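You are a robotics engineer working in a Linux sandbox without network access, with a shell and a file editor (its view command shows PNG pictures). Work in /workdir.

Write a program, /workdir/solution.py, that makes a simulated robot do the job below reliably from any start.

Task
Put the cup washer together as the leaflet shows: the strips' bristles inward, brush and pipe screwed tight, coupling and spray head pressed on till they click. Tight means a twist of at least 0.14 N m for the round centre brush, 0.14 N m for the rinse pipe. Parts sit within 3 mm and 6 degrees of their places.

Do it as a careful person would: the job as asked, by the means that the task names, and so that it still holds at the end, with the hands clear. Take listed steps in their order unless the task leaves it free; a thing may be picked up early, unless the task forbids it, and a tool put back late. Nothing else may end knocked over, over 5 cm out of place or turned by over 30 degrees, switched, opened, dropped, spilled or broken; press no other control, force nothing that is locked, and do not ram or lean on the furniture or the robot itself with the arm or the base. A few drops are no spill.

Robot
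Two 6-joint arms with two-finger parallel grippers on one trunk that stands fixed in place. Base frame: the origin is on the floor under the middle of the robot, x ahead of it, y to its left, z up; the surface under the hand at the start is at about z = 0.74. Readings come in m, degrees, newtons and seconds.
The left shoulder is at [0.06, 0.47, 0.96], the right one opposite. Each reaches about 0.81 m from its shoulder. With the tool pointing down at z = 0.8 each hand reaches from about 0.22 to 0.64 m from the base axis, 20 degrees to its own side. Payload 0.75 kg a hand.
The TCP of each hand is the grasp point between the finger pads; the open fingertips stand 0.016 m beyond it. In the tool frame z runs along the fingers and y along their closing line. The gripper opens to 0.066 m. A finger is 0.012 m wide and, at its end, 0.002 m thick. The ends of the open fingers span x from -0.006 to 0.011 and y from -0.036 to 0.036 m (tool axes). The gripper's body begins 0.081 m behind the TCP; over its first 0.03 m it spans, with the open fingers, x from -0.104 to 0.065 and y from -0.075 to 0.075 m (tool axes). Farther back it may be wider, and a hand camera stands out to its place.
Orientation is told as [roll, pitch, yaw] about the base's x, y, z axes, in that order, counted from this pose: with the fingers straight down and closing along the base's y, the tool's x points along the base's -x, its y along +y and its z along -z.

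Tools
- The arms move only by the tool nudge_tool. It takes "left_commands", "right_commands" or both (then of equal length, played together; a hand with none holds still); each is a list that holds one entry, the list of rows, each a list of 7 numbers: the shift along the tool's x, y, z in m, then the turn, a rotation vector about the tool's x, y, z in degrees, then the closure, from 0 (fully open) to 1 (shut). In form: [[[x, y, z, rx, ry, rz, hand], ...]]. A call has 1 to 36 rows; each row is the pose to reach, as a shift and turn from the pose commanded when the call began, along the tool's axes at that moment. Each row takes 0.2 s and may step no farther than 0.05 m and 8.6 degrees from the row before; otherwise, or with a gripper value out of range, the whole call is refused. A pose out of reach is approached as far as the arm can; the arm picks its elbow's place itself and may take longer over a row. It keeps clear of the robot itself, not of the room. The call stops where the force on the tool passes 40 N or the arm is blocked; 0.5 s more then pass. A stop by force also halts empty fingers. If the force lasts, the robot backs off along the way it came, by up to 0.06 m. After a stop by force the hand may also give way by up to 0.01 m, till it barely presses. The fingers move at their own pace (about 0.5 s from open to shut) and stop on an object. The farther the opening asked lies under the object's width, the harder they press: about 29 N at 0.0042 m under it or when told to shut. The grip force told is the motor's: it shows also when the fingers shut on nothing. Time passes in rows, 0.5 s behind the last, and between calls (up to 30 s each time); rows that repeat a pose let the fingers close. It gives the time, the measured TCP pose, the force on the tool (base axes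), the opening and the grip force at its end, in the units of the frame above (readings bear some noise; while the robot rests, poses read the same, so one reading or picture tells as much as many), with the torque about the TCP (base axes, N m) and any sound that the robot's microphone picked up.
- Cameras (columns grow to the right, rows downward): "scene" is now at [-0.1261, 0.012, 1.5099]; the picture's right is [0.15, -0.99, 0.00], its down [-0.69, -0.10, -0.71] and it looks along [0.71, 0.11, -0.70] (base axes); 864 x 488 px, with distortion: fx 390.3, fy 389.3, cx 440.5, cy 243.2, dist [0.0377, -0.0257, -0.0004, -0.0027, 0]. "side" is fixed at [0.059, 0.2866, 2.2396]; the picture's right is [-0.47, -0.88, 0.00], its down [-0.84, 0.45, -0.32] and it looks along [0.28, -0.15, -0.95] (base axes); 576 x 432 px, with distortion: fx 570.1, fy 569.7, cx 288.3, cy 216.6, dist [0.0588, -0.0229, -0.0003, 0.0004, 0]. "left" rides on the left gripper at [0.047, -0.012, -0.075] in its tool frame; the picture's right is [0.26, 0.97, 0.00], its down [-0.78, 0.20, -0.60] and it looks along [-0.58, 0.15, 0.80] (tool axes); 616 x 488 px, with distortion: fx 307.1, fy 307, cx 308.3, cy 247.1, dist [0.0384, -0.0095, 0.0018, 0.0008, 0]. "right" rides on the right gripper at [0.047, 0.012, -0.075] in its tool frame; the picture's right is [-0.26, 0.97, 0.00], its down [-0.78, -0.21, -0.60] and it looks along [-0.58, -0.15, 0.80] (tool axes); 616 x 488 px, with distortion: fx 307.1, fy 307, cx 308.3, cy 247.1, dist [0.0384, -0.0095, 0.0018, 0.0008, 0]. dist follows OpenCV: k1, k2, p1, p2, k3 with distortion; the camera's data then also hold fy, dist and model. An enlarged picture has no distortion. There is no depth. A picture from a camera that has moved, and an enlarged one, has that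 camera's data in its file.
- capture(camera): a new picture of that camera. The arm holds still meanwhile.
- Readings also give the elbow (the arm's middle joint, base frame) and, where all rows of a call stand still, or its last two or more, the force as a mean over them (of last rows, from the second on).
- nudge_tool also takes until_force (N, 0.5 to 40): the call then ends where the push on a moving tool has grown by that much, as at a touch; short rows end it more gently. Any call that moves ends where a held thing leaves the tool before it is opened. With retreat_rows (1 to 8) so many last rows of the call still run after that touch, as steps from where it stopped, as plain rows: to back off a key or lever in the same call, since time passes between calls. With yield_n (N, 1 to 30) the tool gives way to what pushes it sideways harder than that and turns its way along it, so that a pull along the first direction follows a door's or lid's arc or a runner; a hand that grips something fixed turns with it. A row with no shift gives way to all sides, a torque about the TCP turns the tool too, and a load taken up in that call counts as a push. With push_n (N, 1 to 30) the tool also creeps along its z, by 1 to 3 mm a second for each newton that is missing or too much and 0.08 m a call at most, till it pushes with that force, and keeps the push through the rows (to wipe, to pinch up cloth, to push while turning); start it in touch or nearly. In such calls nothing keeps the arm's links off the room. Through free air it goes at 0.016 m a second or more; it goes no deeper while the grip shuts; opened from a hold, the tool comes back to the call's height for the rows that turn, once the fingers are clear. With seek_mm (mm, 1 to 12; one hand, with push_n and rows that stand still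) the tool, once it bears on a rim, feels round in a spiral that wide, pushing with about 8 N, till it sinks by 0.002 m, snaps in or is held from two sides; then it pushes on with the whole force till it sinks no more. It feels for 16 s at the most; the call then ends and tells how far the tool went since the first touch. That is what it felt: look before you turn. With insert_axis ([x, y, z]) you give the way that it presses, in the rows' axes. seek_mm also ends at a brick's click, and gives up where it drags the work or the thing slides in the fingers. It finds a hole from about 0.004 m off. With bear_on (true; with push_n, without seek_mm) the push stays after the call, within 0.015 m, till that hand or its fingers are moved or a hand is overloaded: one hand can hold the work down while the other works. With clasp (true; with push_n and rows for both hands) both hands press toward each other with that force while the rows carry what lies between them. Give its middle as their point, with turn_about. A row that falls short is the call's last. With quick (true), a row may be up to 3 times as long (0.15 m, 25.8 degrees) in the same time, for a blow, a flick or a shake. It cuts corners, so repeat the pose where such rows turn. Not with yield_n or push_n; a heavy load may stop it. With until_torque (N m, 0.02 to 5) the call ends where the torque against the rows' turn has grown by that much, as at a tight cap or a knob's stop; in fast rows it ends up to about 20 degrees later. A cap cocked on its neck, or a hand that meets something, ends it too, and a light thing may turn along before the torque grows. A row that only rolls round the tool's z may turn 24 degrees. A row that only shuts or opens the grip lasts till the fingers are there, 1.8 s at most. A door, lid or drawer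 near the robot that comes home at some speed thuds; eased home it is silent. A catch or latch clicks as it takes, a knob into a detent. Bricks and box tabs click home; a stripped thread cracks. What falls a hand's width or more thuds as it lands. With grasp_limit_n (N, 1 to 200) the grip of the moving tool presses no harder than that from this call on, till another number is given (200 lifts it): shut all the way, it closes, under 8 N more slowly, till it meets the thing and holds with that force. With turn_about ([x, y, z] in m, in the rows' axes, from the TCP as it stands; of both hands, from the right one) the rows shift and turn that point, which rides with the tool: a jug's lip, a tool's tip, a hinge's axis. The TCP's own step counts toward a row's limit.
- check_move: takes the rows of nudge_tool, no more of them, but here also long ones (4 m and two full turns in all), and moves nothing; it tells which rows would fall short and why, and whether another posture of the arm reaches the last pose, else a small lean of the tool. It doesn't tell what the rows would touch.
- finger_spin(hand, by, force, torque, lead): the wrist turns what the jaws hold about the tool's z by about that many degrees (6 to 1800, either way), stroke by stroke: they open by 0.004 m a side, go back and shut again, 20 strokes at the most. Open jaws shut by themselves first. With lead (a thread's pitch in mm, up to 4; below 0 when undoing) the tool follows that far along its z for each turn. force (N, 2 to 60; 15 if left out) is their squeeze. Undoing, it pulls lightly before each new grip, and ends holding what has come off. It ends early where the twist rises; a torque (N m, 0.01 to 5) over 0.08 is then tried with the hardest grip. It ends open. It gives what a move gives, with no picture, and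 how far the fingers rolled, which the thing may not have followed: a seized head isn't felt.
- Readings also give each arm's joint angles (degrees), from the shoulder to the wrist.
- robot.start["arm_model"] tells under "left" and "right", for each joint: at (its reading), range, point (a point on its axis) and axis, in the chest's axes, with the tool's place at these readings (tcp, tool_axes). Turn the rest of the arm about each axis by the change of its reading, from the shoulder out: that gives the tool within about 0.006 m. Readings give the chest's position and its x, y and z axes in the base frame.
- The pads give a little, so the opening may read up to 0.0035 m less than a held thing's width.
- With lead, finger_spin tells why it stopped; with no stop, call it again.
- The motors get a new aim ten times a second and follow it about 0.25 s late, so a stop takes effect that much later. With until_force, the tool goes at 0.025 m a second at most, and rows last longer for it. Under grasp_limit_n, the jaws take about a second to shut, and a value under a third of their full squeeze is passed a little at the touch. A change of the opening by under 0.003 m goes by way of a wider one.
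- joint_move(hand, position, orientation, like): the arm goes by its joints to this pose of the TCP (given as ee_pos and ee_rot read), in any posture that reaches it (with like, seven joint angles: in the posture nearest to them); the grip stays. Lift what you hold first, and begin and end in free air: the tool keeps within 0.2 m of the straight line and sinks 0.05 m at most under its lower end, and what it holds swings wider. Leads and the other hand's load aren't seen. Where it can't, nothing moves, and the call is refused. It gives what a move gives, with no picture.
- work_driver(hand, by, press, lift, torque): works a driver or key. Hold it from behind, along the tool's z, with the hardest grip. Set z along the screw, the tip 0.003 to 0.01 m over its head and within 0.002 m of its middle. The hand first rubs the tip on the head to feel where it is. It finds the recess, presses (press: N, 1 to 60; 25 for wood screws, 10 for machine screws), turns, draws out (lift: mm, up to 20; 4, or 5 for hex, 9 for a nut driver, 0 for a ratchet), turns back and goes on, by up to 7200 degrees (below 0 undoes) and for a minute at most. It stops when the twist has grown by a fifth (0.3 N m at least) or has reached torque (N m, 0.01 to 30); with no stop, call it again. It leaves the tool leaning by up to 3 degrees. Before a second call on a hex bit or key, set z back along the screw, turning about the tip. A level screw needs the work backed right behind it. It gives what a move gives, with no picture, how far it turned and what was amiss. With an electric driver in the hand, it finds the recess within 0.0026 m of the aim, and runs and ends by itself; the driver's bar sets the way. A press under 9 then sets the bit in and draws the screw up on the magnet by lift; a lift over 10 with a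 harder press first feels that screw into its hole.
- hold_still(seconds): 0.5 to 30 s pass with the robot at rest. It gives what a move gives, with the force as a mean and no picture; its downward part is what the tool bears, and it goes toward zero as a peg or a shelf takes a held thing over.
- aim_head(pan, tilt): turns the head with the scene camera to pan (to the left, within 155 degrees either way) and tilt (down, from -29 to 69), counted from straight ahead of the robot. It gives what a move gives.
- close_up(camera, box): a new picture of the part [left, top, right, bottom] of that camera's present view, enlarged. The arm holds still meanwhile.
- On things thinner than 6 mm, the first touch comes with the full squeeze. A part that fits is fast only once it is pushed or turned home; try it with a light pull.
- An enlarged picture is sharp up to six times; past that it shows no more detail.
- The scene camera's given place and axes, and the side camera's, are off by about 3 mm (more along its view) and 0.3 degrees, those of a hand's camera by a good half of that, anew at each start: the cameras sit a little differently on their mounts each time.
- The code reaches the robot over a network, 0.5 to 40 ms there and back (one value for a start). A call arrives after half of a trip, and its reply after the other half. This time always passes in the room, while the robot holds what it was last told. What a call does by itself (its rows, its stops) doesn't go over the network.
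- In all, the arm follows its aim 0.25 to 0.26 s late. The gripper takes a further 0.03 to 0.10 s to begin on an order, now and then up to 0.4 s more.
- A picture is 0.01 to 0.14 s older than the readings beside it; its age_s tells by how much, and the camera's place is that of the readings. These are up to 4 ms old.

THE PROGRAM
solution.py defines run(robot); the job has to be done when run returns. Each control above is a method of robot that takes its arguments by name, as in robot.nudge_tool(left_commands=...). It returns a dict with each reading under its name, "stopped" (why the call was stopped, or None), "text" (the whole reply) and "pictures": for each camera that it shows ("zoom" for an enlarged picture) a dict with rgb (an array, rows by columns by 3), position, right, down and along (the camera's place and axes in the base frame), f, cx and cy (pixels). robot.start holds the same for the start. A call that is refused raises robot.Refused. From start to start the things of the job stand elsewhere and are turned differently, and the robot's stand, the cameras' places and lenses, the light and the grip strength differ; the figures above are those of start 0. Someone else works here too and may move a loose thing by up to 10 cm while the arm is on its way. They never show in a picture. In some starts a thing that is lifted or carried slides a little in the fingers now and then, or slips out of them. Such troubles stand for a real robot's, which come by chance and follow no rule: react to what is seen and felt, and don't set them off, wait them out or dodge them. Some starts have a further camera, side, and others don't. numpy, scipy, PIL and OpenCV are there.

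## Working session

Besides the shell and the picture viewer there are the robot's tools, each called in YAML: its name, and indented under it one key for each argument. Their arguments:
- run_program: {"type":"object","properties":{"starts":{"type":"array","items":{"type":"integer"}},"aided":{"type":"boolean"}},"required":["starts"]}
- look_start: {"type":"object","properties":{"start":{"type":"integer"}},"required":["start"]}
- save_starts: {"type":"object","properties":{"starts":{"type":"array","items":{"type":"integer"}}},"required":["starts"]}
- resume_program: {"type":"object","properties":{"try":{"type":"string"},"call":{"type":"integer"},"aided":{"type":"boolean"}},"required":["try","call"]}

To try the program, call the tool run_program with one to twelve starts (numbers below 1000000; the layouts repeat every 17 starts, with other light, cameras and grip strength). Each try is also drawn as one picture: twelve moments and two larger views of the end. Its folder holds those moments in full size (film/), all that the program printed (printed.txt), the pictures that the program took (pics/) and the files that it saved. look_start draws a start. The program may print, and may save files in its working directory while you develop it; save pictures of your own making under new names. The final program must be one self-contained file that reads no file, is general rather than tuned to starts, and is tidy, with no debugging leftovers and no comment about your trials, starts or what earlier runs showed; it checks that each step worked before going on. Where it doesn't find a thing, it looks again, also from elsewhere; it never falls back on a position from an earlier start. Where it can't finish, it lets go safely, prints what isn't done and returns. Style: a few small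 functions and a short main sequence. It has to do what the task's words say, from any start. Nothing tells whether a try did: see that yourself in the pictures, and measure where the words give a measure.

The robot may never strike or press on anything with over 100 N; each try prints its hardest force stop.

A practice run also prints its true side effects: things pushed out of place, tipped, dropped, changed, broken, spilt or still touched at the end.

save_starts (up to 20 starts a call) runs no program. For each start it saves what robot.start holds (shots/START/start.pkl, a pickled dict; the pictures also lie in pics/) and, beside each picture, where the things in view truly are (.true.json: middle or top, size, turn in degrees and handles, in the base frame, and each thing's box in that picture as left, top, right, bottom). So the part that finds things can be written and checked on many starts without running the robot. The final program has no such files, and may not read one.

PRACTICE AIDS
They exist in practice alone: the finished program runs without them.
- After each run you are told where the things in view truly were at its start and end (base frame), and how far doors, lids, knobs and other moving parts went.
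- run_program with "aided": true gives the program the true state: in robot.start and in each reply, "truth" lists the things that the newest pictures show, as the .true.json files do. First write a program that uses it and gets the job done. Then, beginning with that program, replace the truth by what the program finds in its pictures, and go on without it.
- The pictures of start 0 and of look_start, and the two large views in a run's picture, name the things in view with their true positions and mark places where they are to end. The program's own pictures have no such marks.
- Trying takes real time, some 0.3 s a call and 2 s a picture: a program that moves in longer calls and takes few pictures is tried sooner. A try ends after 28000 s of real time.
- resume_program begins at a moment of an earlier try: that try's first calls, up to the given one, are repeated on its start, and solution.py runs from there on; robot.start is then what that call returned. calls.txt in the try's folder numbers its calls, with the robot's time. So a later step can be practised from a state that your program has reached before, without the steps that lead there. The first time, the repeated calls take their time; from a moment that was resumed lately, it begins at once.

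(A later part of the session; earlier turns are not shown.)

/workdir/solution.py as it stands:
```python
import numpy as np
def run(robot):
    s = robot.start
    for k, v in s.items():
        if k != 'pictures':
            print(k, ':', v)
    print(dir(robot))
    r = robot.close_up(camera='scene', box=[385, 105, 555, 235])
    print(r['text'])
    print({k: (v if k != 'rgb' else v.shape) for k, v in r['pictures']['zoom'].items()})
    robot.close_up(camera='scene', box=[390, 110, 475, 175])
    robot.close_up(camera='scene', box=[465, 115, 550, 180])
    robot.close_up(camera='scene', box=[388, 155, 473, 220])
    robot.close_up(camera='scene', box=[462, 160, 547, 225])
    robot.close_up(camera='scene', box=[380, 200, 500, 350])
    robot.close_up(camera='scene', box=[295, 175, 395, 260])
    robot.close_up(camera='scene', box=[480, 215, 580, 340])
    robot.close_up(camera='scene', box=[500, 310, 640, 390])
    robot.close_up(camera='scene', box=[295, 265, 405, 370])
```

View /workdir/view/m0.png

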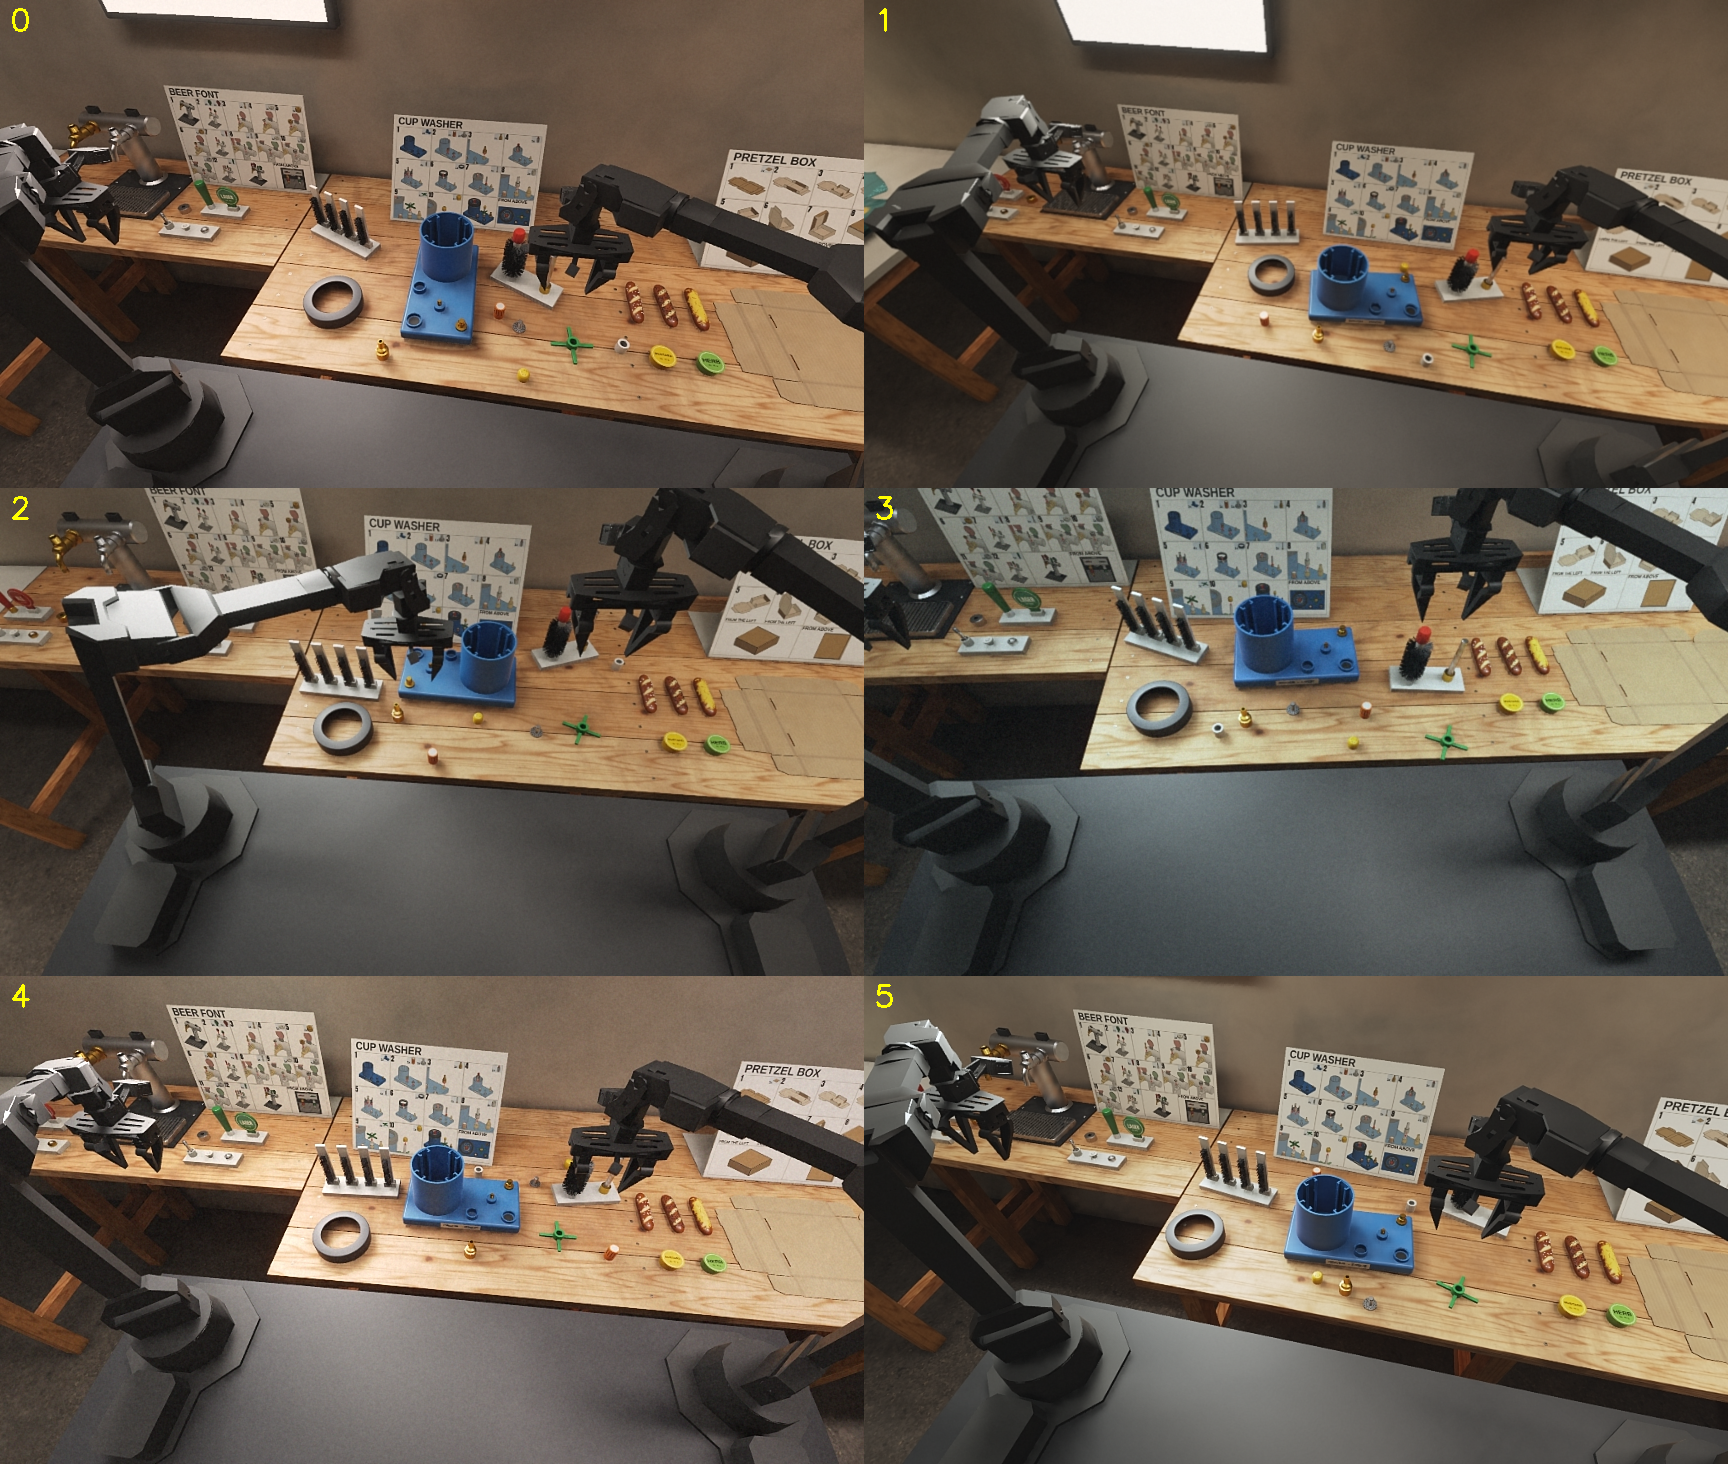

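View /workdir/view/m1.png

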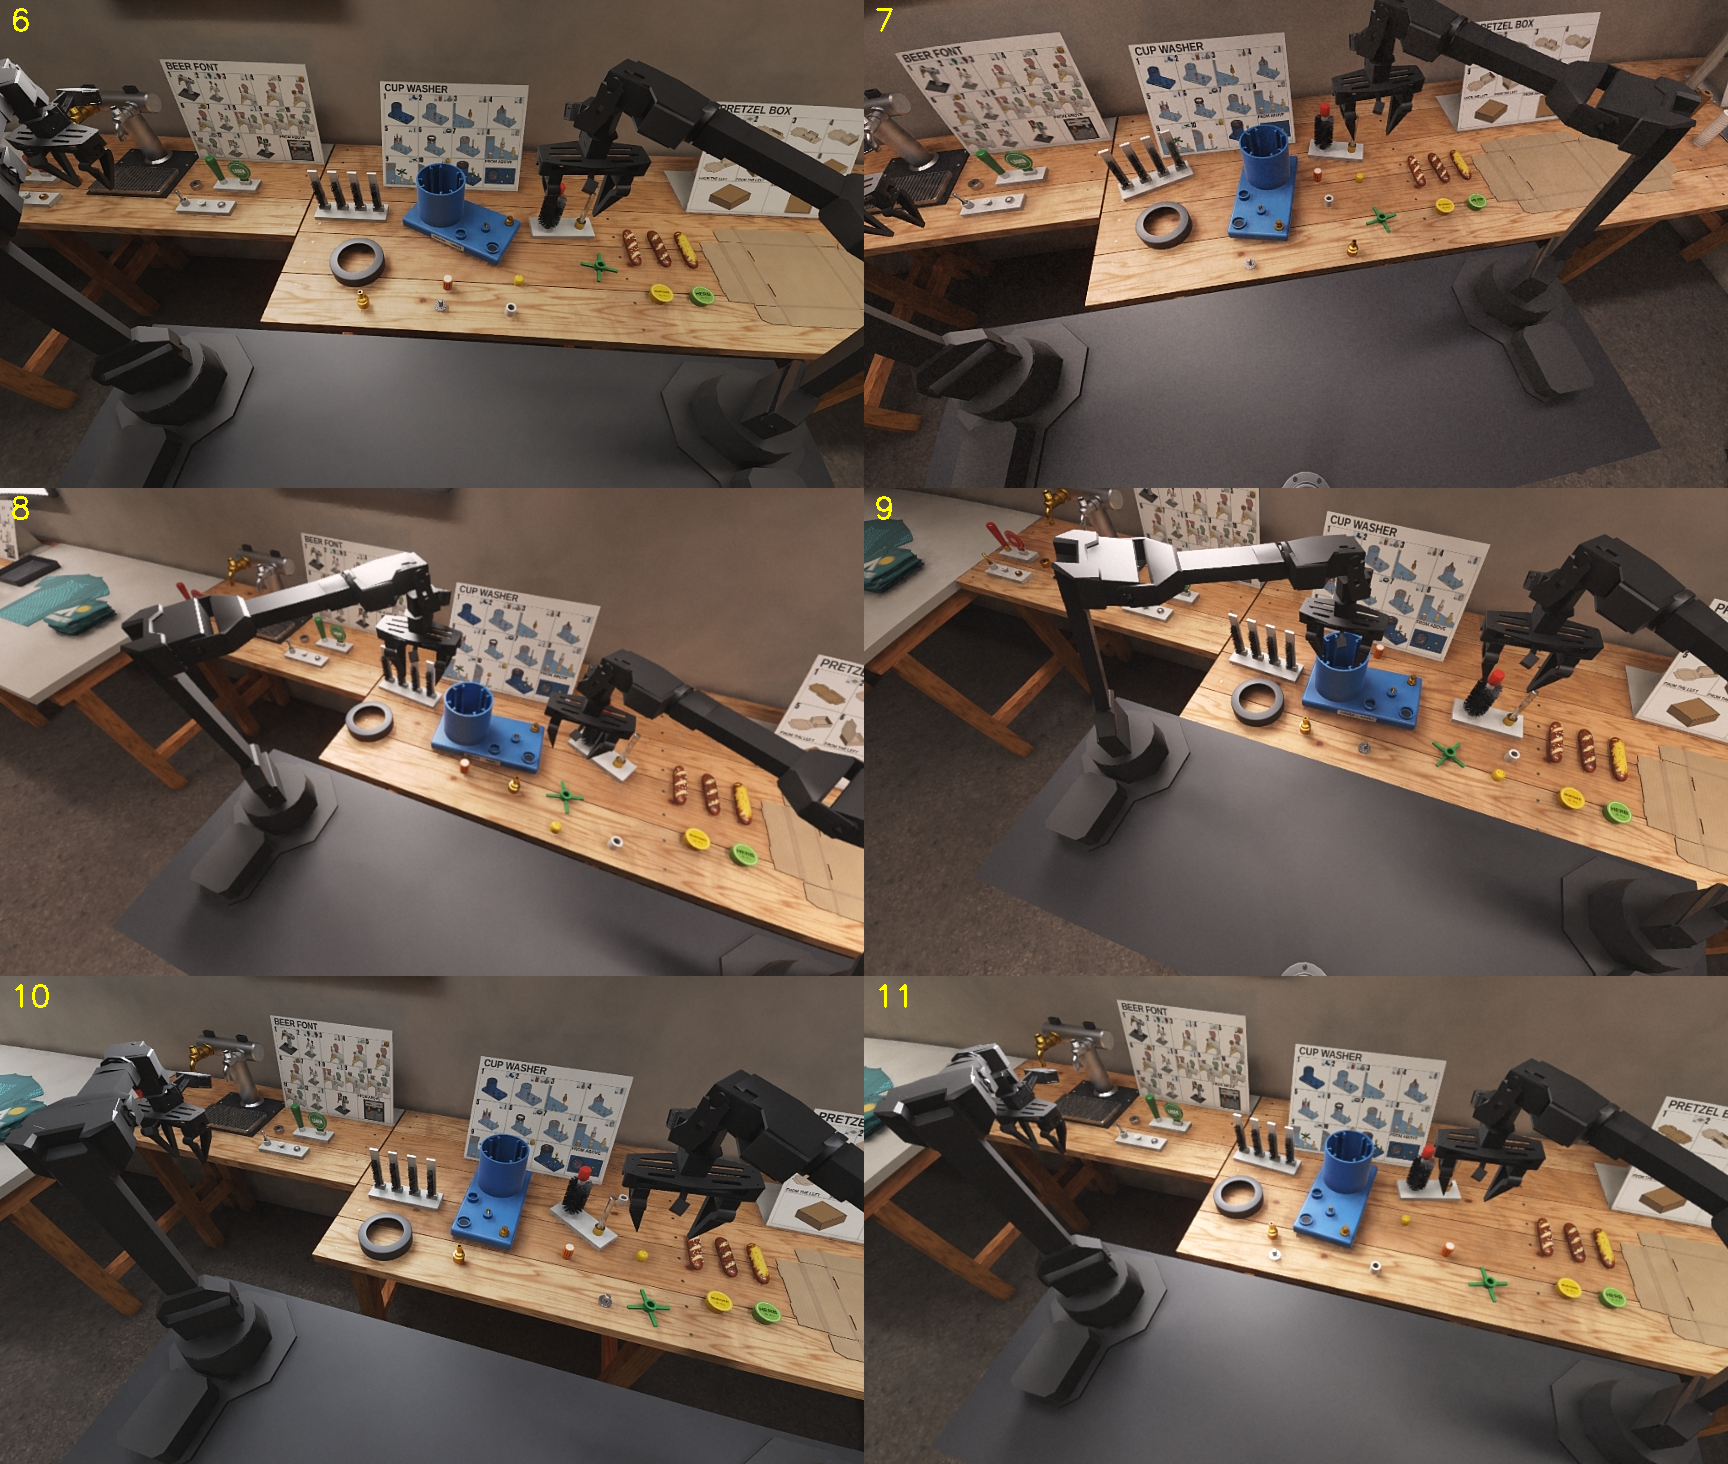

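View /workdir/view/m2.png

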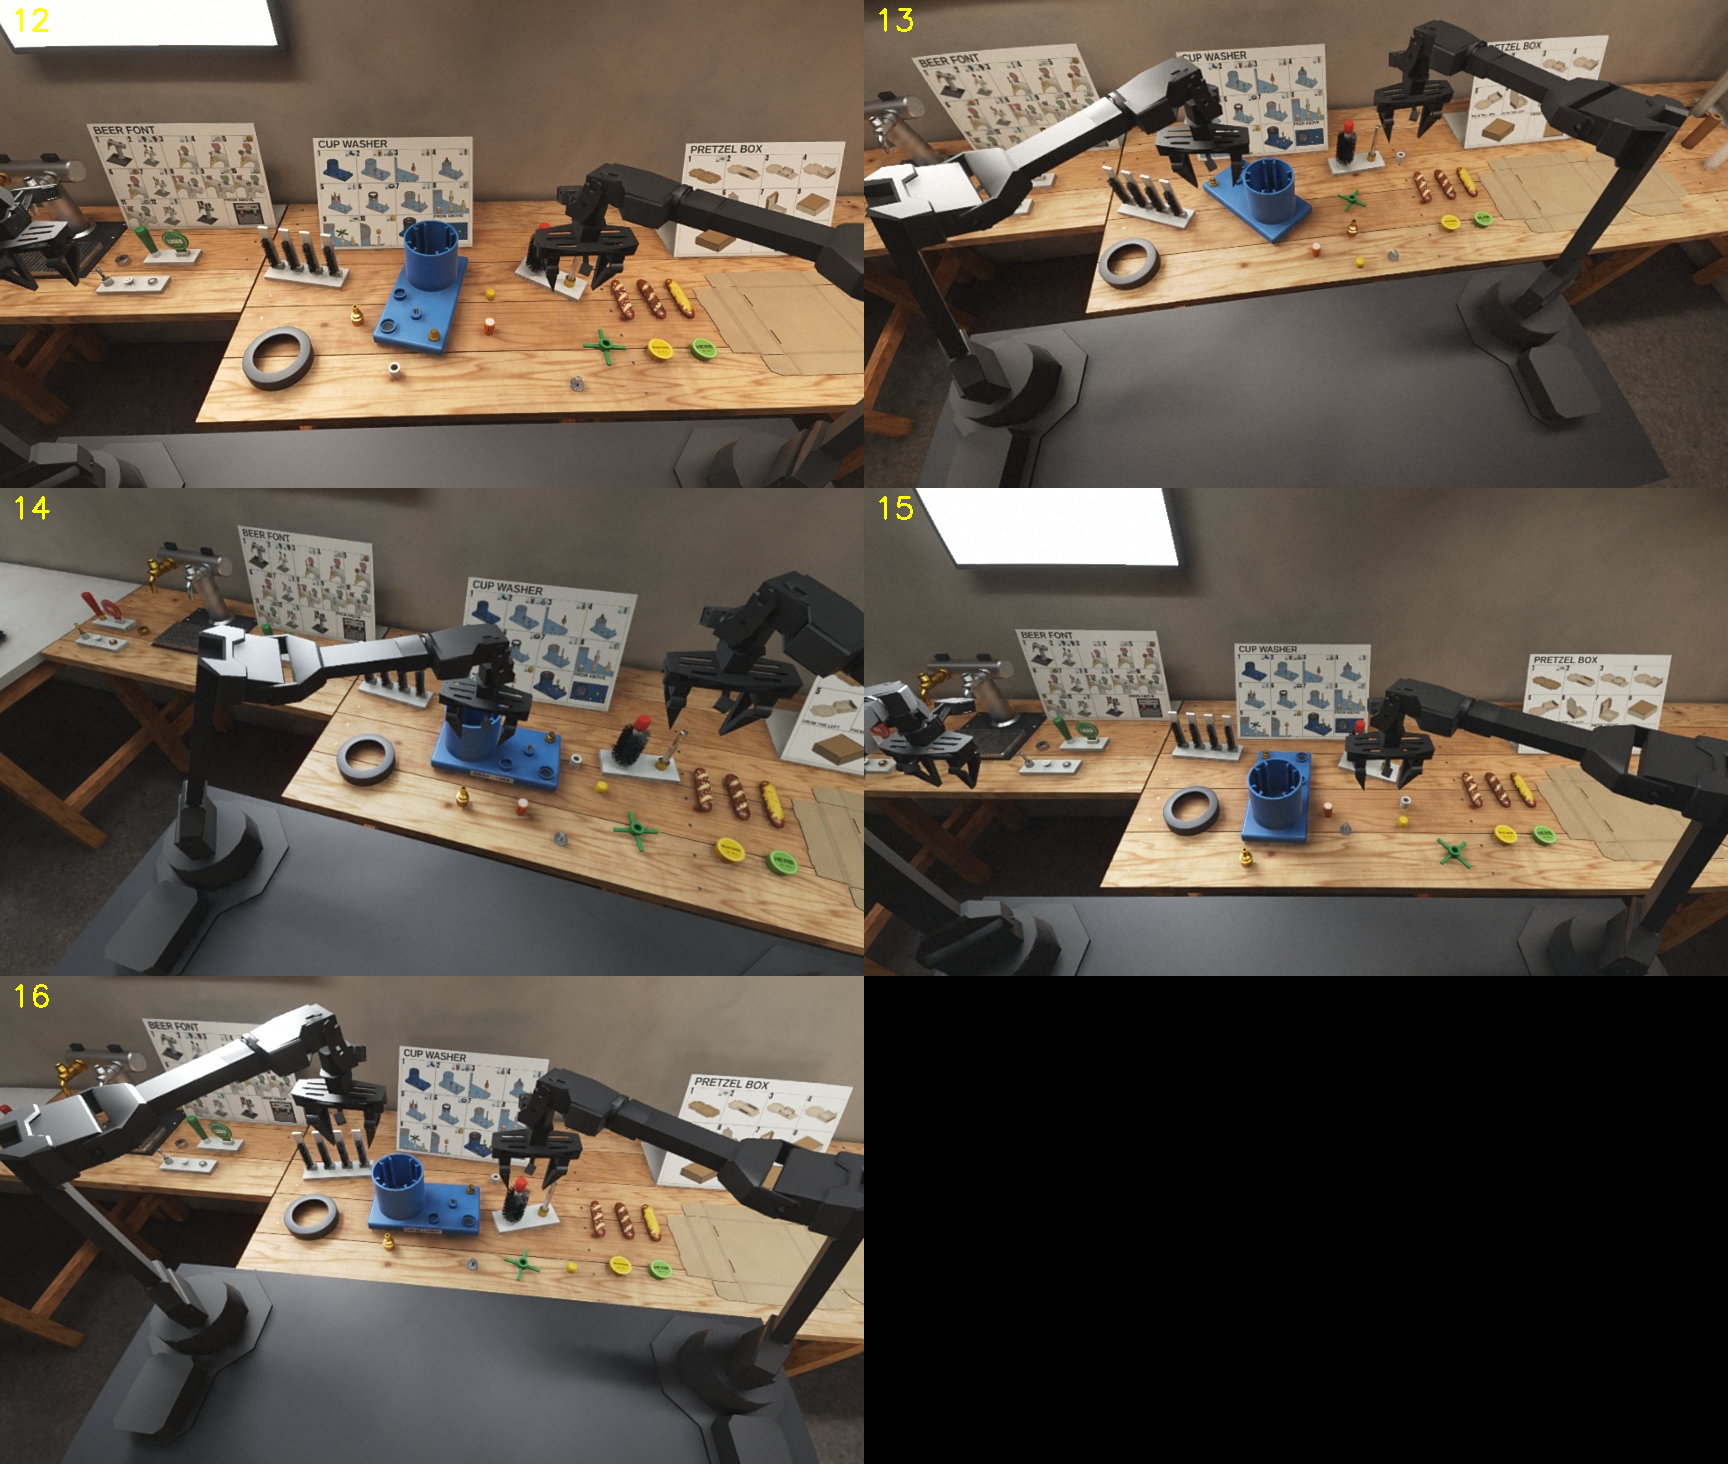

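```bash
mkdir -p /workdir/dev; cd /workdir
cat > dev/base.py <<'EOF'
import pickle
import numpy as np
import cv2
from scipy.spatial.transform import Rotation as Rot

DOWN = np.diag([-1.0, 1.0, -1.0])
def rv(v): return Rot.from_rotvec(v).as_matrix()
def rz(deg): return rv([0, 0, np.radians(deg)])
def from_rpy(rpy): return Rot.from_euler('xyz', rpy, degrees=True).as_matrix() @ DOWN
def to_rpy(R): return Rot.from_matrix(R @ DOWN).as_euler('xyz', degrees=True)
SH = {'left': np.array([0.06, 0.47, 0.96]), 'right': np.array([0.06, -0.47, 0.96])}
def lean(side, p, tilt, roll=0.0, heading=None):
    d = np.asarray(p) - SH[side]
    h = np.degrees(np.arctan2(d[1], d[0])) if heading is None else heading
    return rz(h) @ rv([0, -np.radians(tilt), 0]) @ rz(roll) @ DOWN

class Log:
    def __init__(self, robot):
        self.robot, self.start, self.Refused, self.log = robot, robot.start, robot.Refused, []
        self.last = robot.start
        self.add('start', {}, robot.start)
    def add(self, name, kw, r):
        d = {k: v for k, v in r.items() if k != 'pictures'}
        d['pictures'] = {c: {k: v for k, v in p.items() if k != 'rgb'} for c, p in (r.get('pictures') or {}).items()}
        self.log.append((name, kw, d))
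        if 'left_ee_pos' in r: self.last = r
    def __getattr__(self, name):
        def call(**kw):
            r = getattr(self.robot, name)(**kw)
            self.add(name, kw, r)
            return r
        return call
    def save(self):
        pickle.dump(self.log, open('log.pkl', 'wb'))

class Arm:
    def __init__(self, robot, side):
        self.r, self.side, self.grip = robot, side, 0.0
        self.p, self.R = self.read()
    def read(self):
        return np.array(self.r.last[self.side + '_ee_pos']), from_rpy(self.r.last[self.side + '_ee_rot'])
    def jump(self, p, R):
        r = self.r.joint_move(hand=self.side, position=list(map(float, p)), orientation=list(map(float, to_rpy(R))))
        self.p, self.R = np.array(p, float), R
        return r
    def go(self, p, R=None, step=0.03, turn=6.0, hold=0, **kw):
        R = self.R if R is None else R
        d = self.R.T @ (np.asarray(p) - self.p)
        w = Rot.from_matrix(self.R.T @ R).as_rotvec(degrees=True)
        n = int(min(36 - hold, max(1, np.ceil(np.linalg.norm(d) / step), np.ceil(np.linalg.norm(w) / turn))))
        rows = [[*map(float, d * k / n), *map(float, w * k / n), self.grip] for k in list(range(1, n + 1)) + [n] * hold]
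        r = self.r.nudge_tool(**{self.side + '_commands': [rows]}, **kw)
        self.p, self.R = np.array(p, float), R
        return r
    def show(self, tag=''):
        p, R = self.read(); L = self.r.last; s = self.side
        print(tag, 't', L['t'], 'pos', p, 'err mm', np.round((p - self.p) * 1e3, 1), 'rot err', np.round(Rot.from_matrix(R @ self.R.T).as_rotvec(degrees=True), 1),
              'F', L[s + '_contact_force'], 'M', L[s + '_moment'], 'w', L[s + '_gripper_width'], 'q', L[s + '_joint angles'], L['stopped'])

def truth(r, name):
    return [t for t in r['truth'] if t['name'] == name]
EOF
cat > dev/e1.py <<'EOF'
def run(robot):
    robot = Log(robot)
    try:
        L, Rr = Arm(robot, 'left'), Arm(robot, 'right')
        p = [0.3, -0.45, 1.05]; r = Rr.jump(p, lean('right', p, 0)); Rr.show('park'); print(r['text'])
        p = [0.35, 0.45, 1.05]; L.jump(p, lean('left', p, 0)); L.show('jump')
        p = [0.36, 0.14, 0.97]; r = L.go(p, lean('left', p, 0, 40)); L.show('go'); print(r['text'], r['pictures'].keys())
        r = robot.capture(camera='left'); print(r['text'], r.keys())
        for ax in range(3):
            for d in [0.002] * 4 + [-0.002] * 8 + [0.002] * 4:
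                L.go(L.p + np.eye(3)[ax] * d); L.show(f'ax{ax} {d}')
        robot.hold_still(seconds=2); L.show('still')
        for p, tilt, roll in [([0.36, 0.10, 0.90], 0, 50), ([0.40, 0.10, 0.86], 0, 50), ([0.40, 0.10, 0.96], 0, 50), ([0.48, 0.12, 0.96], 0, 40),
                              ([0.50, 0.13, 0.95], 10, 0), ([0.40, 0.20, 0.95], 0, 0), ([0.42, 0.2, 0.95], 0, -60)]:
            L.go(p, lean('left', p, tilt, roll)); L.show('view')
            robot.capture(camera='left')
        r = robot.check_move(left_commands=[[[-0.3, 0, 0, 0, 0, 0, 0]]]); print(r)
        # push the pot sideways
        L.grip = 1.0
        p = [0.50, 0.22, 0.95]; L.go(p, lean('left', p, 15, 0)); L.show('over')
        p = [0.552, 0.21, 0.85]; L.go(p, lean('left', p, 15, 0)); L.show('beside')
        for k in range(12):
            L.go(L.p + [0, -0.008, 0], step=0.004); L.show('push')
            if robot.last['stopped']: break
        r = robot.capture(camera='scene'); print(truth(r, 'blue cup washer'))
        L.go(L.p + [-0.02, 0.05, 0.1]); L.show('up')
    finally:
        robot.save()
EOF
cat dev/base.py dev/e1.py > solution.py
```

```text
(no output)
```

run_program:
  starts: [0]
  aided: true

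```text
start 0: the program ran to its end; ended at 72 s after 84 calls; force stops 0; side effects: none; picture: runs/003_start0/film.png
truly, at the start (base frame, m): blue cup washer middle [0.483, 0.097, 0.817], turned -178.0 degrees; brush strip middle [0.654, 0.471, 0.826], turned -114.0 degrees; brush strip middle [0.633, 0.424, 0.826], turned -114.0 degrees; brush strip middle [0.612, 0.377, 0.826], turned -114.0 degrees; brush strip middle [0.59, 0.329, 0.826], turned -114.0 degrees; grey pot ring middle [0.405, 0.35, 0.757], turned -15.0 degrees; drain sieve middle [0.403, -0.091, 0.754], turned -177.0 degrees; orange tablet cage middle [0.431, -0.044, 0.759], turned -11.0 degrees; white valve sleeve middle [0.38, -0.311, 0.753], turned -26.0 degrees; green cup rest middle [0.374, -0.207, 0.749], turned 94.0 degrees; round centre brush middle [0.552, -0.07, 0.831], turned 63.0 degrees; brass hose coupling middle [0.29, 0.201, 0.768], turned -167.0 degrees; rinse pipe middle [0.512, -0.15, 0.818], turned 63.0 degrees; yellow spray head middle [0.283, -0.1, 0.751], turned 52.0 degrees; peg holder middle [0.533, -0.107, 0.755], turned -117.0 degrees; mustard dip middle [0.365, -0.39, 0.751], turned -93.0 degrees
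truly, at the end (base frame, m): blue cup washer middle [0.491, 0.08, 0.817], turned 174.0 degrees; brush strip middle [0.654, 0.471, 0.826], turned -114.0 degrees; brush strip middle [0.633, 0.424, 0.826], turned -114.0 degrees; brush strip middle [0.612, 0.377, 0.826], turned -114.0 degrees; brush strip middle [0.59, 0.329, 0.826], turned -114.0 degrees; grey pot ring middle [0.405, 0.35, 0.757], turned -15.0 degrees; drain sieve middle [0.403, -0.091, 0.754], turned -177.0 degrees; orange tablet cage middle [0.431, -0.044, 0.759], turned -11.0 degrees; white valve sleeve middle [0.38, -0.311, 0.753], turned -26.0 degrees; green cup rest middle [0.374, -0.207, 0.749], turned 94.0 degrees; round centre brush middle [0.552, -0.07, 0.831], turned 63.0 degrees; brass hose coupling middle [0.29, 0.201, 0.768], turned -167.0 degrees; rinse pipe middle [0.512, -0.15, 0.818], turned 63.0 degrees; yellow spray head middle [0.283, -0.1, 0.751], turned 52.0 degrees; herb dip middle [0.365, -0.485, 0.751], turned -89.0 degrees; mustard dip middle [0.365, -0.39, 0.751], turned -93.0 degrees
rr mm [ -5.2   5.7 -10.9] rot err [ 0.9  1.3 -0.1] F [-3.2, 1.4, -0.3] M [-0.01, -0.03, 0.0] w 0.0 q [28.5, 38.6, 0.0, 75.8, -0.4, 52.2, 0.7] None
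push t 59.8 pos [0.5468 0.1989 0.8394] err mm [ -5.2   4.9 -10.6] rot err [0.9 1.2 0. ] F [-3.4, 1.9, 0.9] M [-0.04, 0.0, -0.02] w 0.0 q [29.3, 39.3, 0.0, 74.4, -0.7, 52.8, 1.7] None
push t 60.9 pos [0.5479 0.1906 0.8396] err mm [ -4.1   4.6 -10.4] rot err [1.  1.3 0. ] F [-3.1, 2.6, -0.4] M [-0.07, -0.03, -0.04] w 0.0 q [30.1, 40.3, 0.0, 72.6, -0.9, 53.8, 2.6] None
push t 62.0 pos [0.5507 0.1885 0.8388] err mm [ -1.3  10.5 -11.2] rot err [1.3 1.4 0.5] F [-5.2, 5.5, 0.9] M [-0.25, -0.13, -0.09] w 0.0 q [30.3, 41.2, 0.0, 71.0, -1.4, 54.7, 3.4] None
push t 63.1 pos [0.5527 0.1884 0.8387] err mm [  0.7  18.4 -11.3] rot err [1.5 1.5 1.1] F [-6.7, 8.1, 1.8] M [-0.43, -0.2, -0.12] w 0.0 q [30.3, 41.8, 0.0, 69.9, -1.8, 55.5, 4.2] None
push t 64.2 pos [0.5578 0.1869 0.8393] err mm [  5.8  24.9 -10.7] rot err [1.6 1.3 2. ] F [-6.6, 10.7, 1.6] M [-0.56, -0.22, -0.07] w 0.0 q [30.2, 42.7, 0.0, 68.0, -2.2, 56.4, 5.2] None
push t 65.3 pos [0.5617 0.1851 0.84  ] err mm [  9.7  31.1 -10. ] rot err [1.6 1.2 2.6] F [-6.0, 11.7, 2.8] M [-0.64, -0.2, -0.03] w 0.0 q [30.3, 43.5, 0.0, 66.4, -2.4, 57.0, 5.9] None
push t 66.4 pos [0.5658 0.1805 0.8409] err mm [13.8 34.5 -9.1] rot err [1.5 1.  3.2] F [-5.0, 11.7, 3.7] M [-0.62, -0.14, -0.01] w 0.0 q [30.6, 44.6, 0.0, 64.3, -2.7, 57.9, 6.9] None
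push t 67.5 pos [0.5686 0.1761 0.8417] err mm [16.6 38.1 -8.3] rot err [1.4 0.7 3.6] F [-4.0, 11.4, 4.6] M [-0.63, -0.16, -0.01] w 0.0 q [30.9, 45.4, 0.0, 62.5, -2.9, 58.7, 7.7] None
push t 68.7 pos [0.571  0.1703 0.8429] err mm [19.  40.3 -7.1] rot err [1.5 0.7 3.8] F [-2.1, 12.2, 4.3] M [-0.63, -0.06, 0.0] w 0.0 q [31.3, 46.5, 0.0, 60.3, -3.2, 59.8, 8.3] None
push t 69.8 pos [0.5733 0.1647 0.8432] err mm [21.3 42.7 -6.8] rot err [1.5 0.5 4.1] F [-4.6, 12.3, 4.8] M [-0.73, -0.13, -0.01] w 0.0 q [31.8, 47.5, 0.0, 58.2, -3.4, 60.8, 9.1] None
push t 70.9 pos [0.5752 0.1598 0.8433] err mm [23.2 45.8 -6.7] rot err [1.6 0.4 4.4] F [-3.5, 13.7, 4.2] M [-0.75, -0.04, 0.01] w 0.0 q [32.1, 48.6, 0.0, 56.1, -3.7, 61.8, 9.9] None
[{'name': 'blue cup washer', 'centre': [0.491, 0.08, 0.817], 'size': [0.296, 0.16, 0.154], 'yaw': 174.0, 'tilt': 0, 'foot_top_z': [0.74, 0.894]}]
up t 72.2 pos [0.5316 0.1636 0.9285] err mm [ -0.4  -0.4 -21.5] rot err [ 1.4  1.6 -0. ] F [3.3, -2.6, -0.5] M [-0.05, 0.02, -0.04] w 0.0 q [33.6, 35.3, 0.0, 63.8, -1.9, 68.2, 6.2] None
```

```bash
cd /workdir; ls runs/002*; cat runs/002*/printed.txt | cut -c1-330
```

```text
ls: cannot access 'runs/002*': No such file or directory
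cat: 'runs/002*/printed.txt': No such file or directory
```

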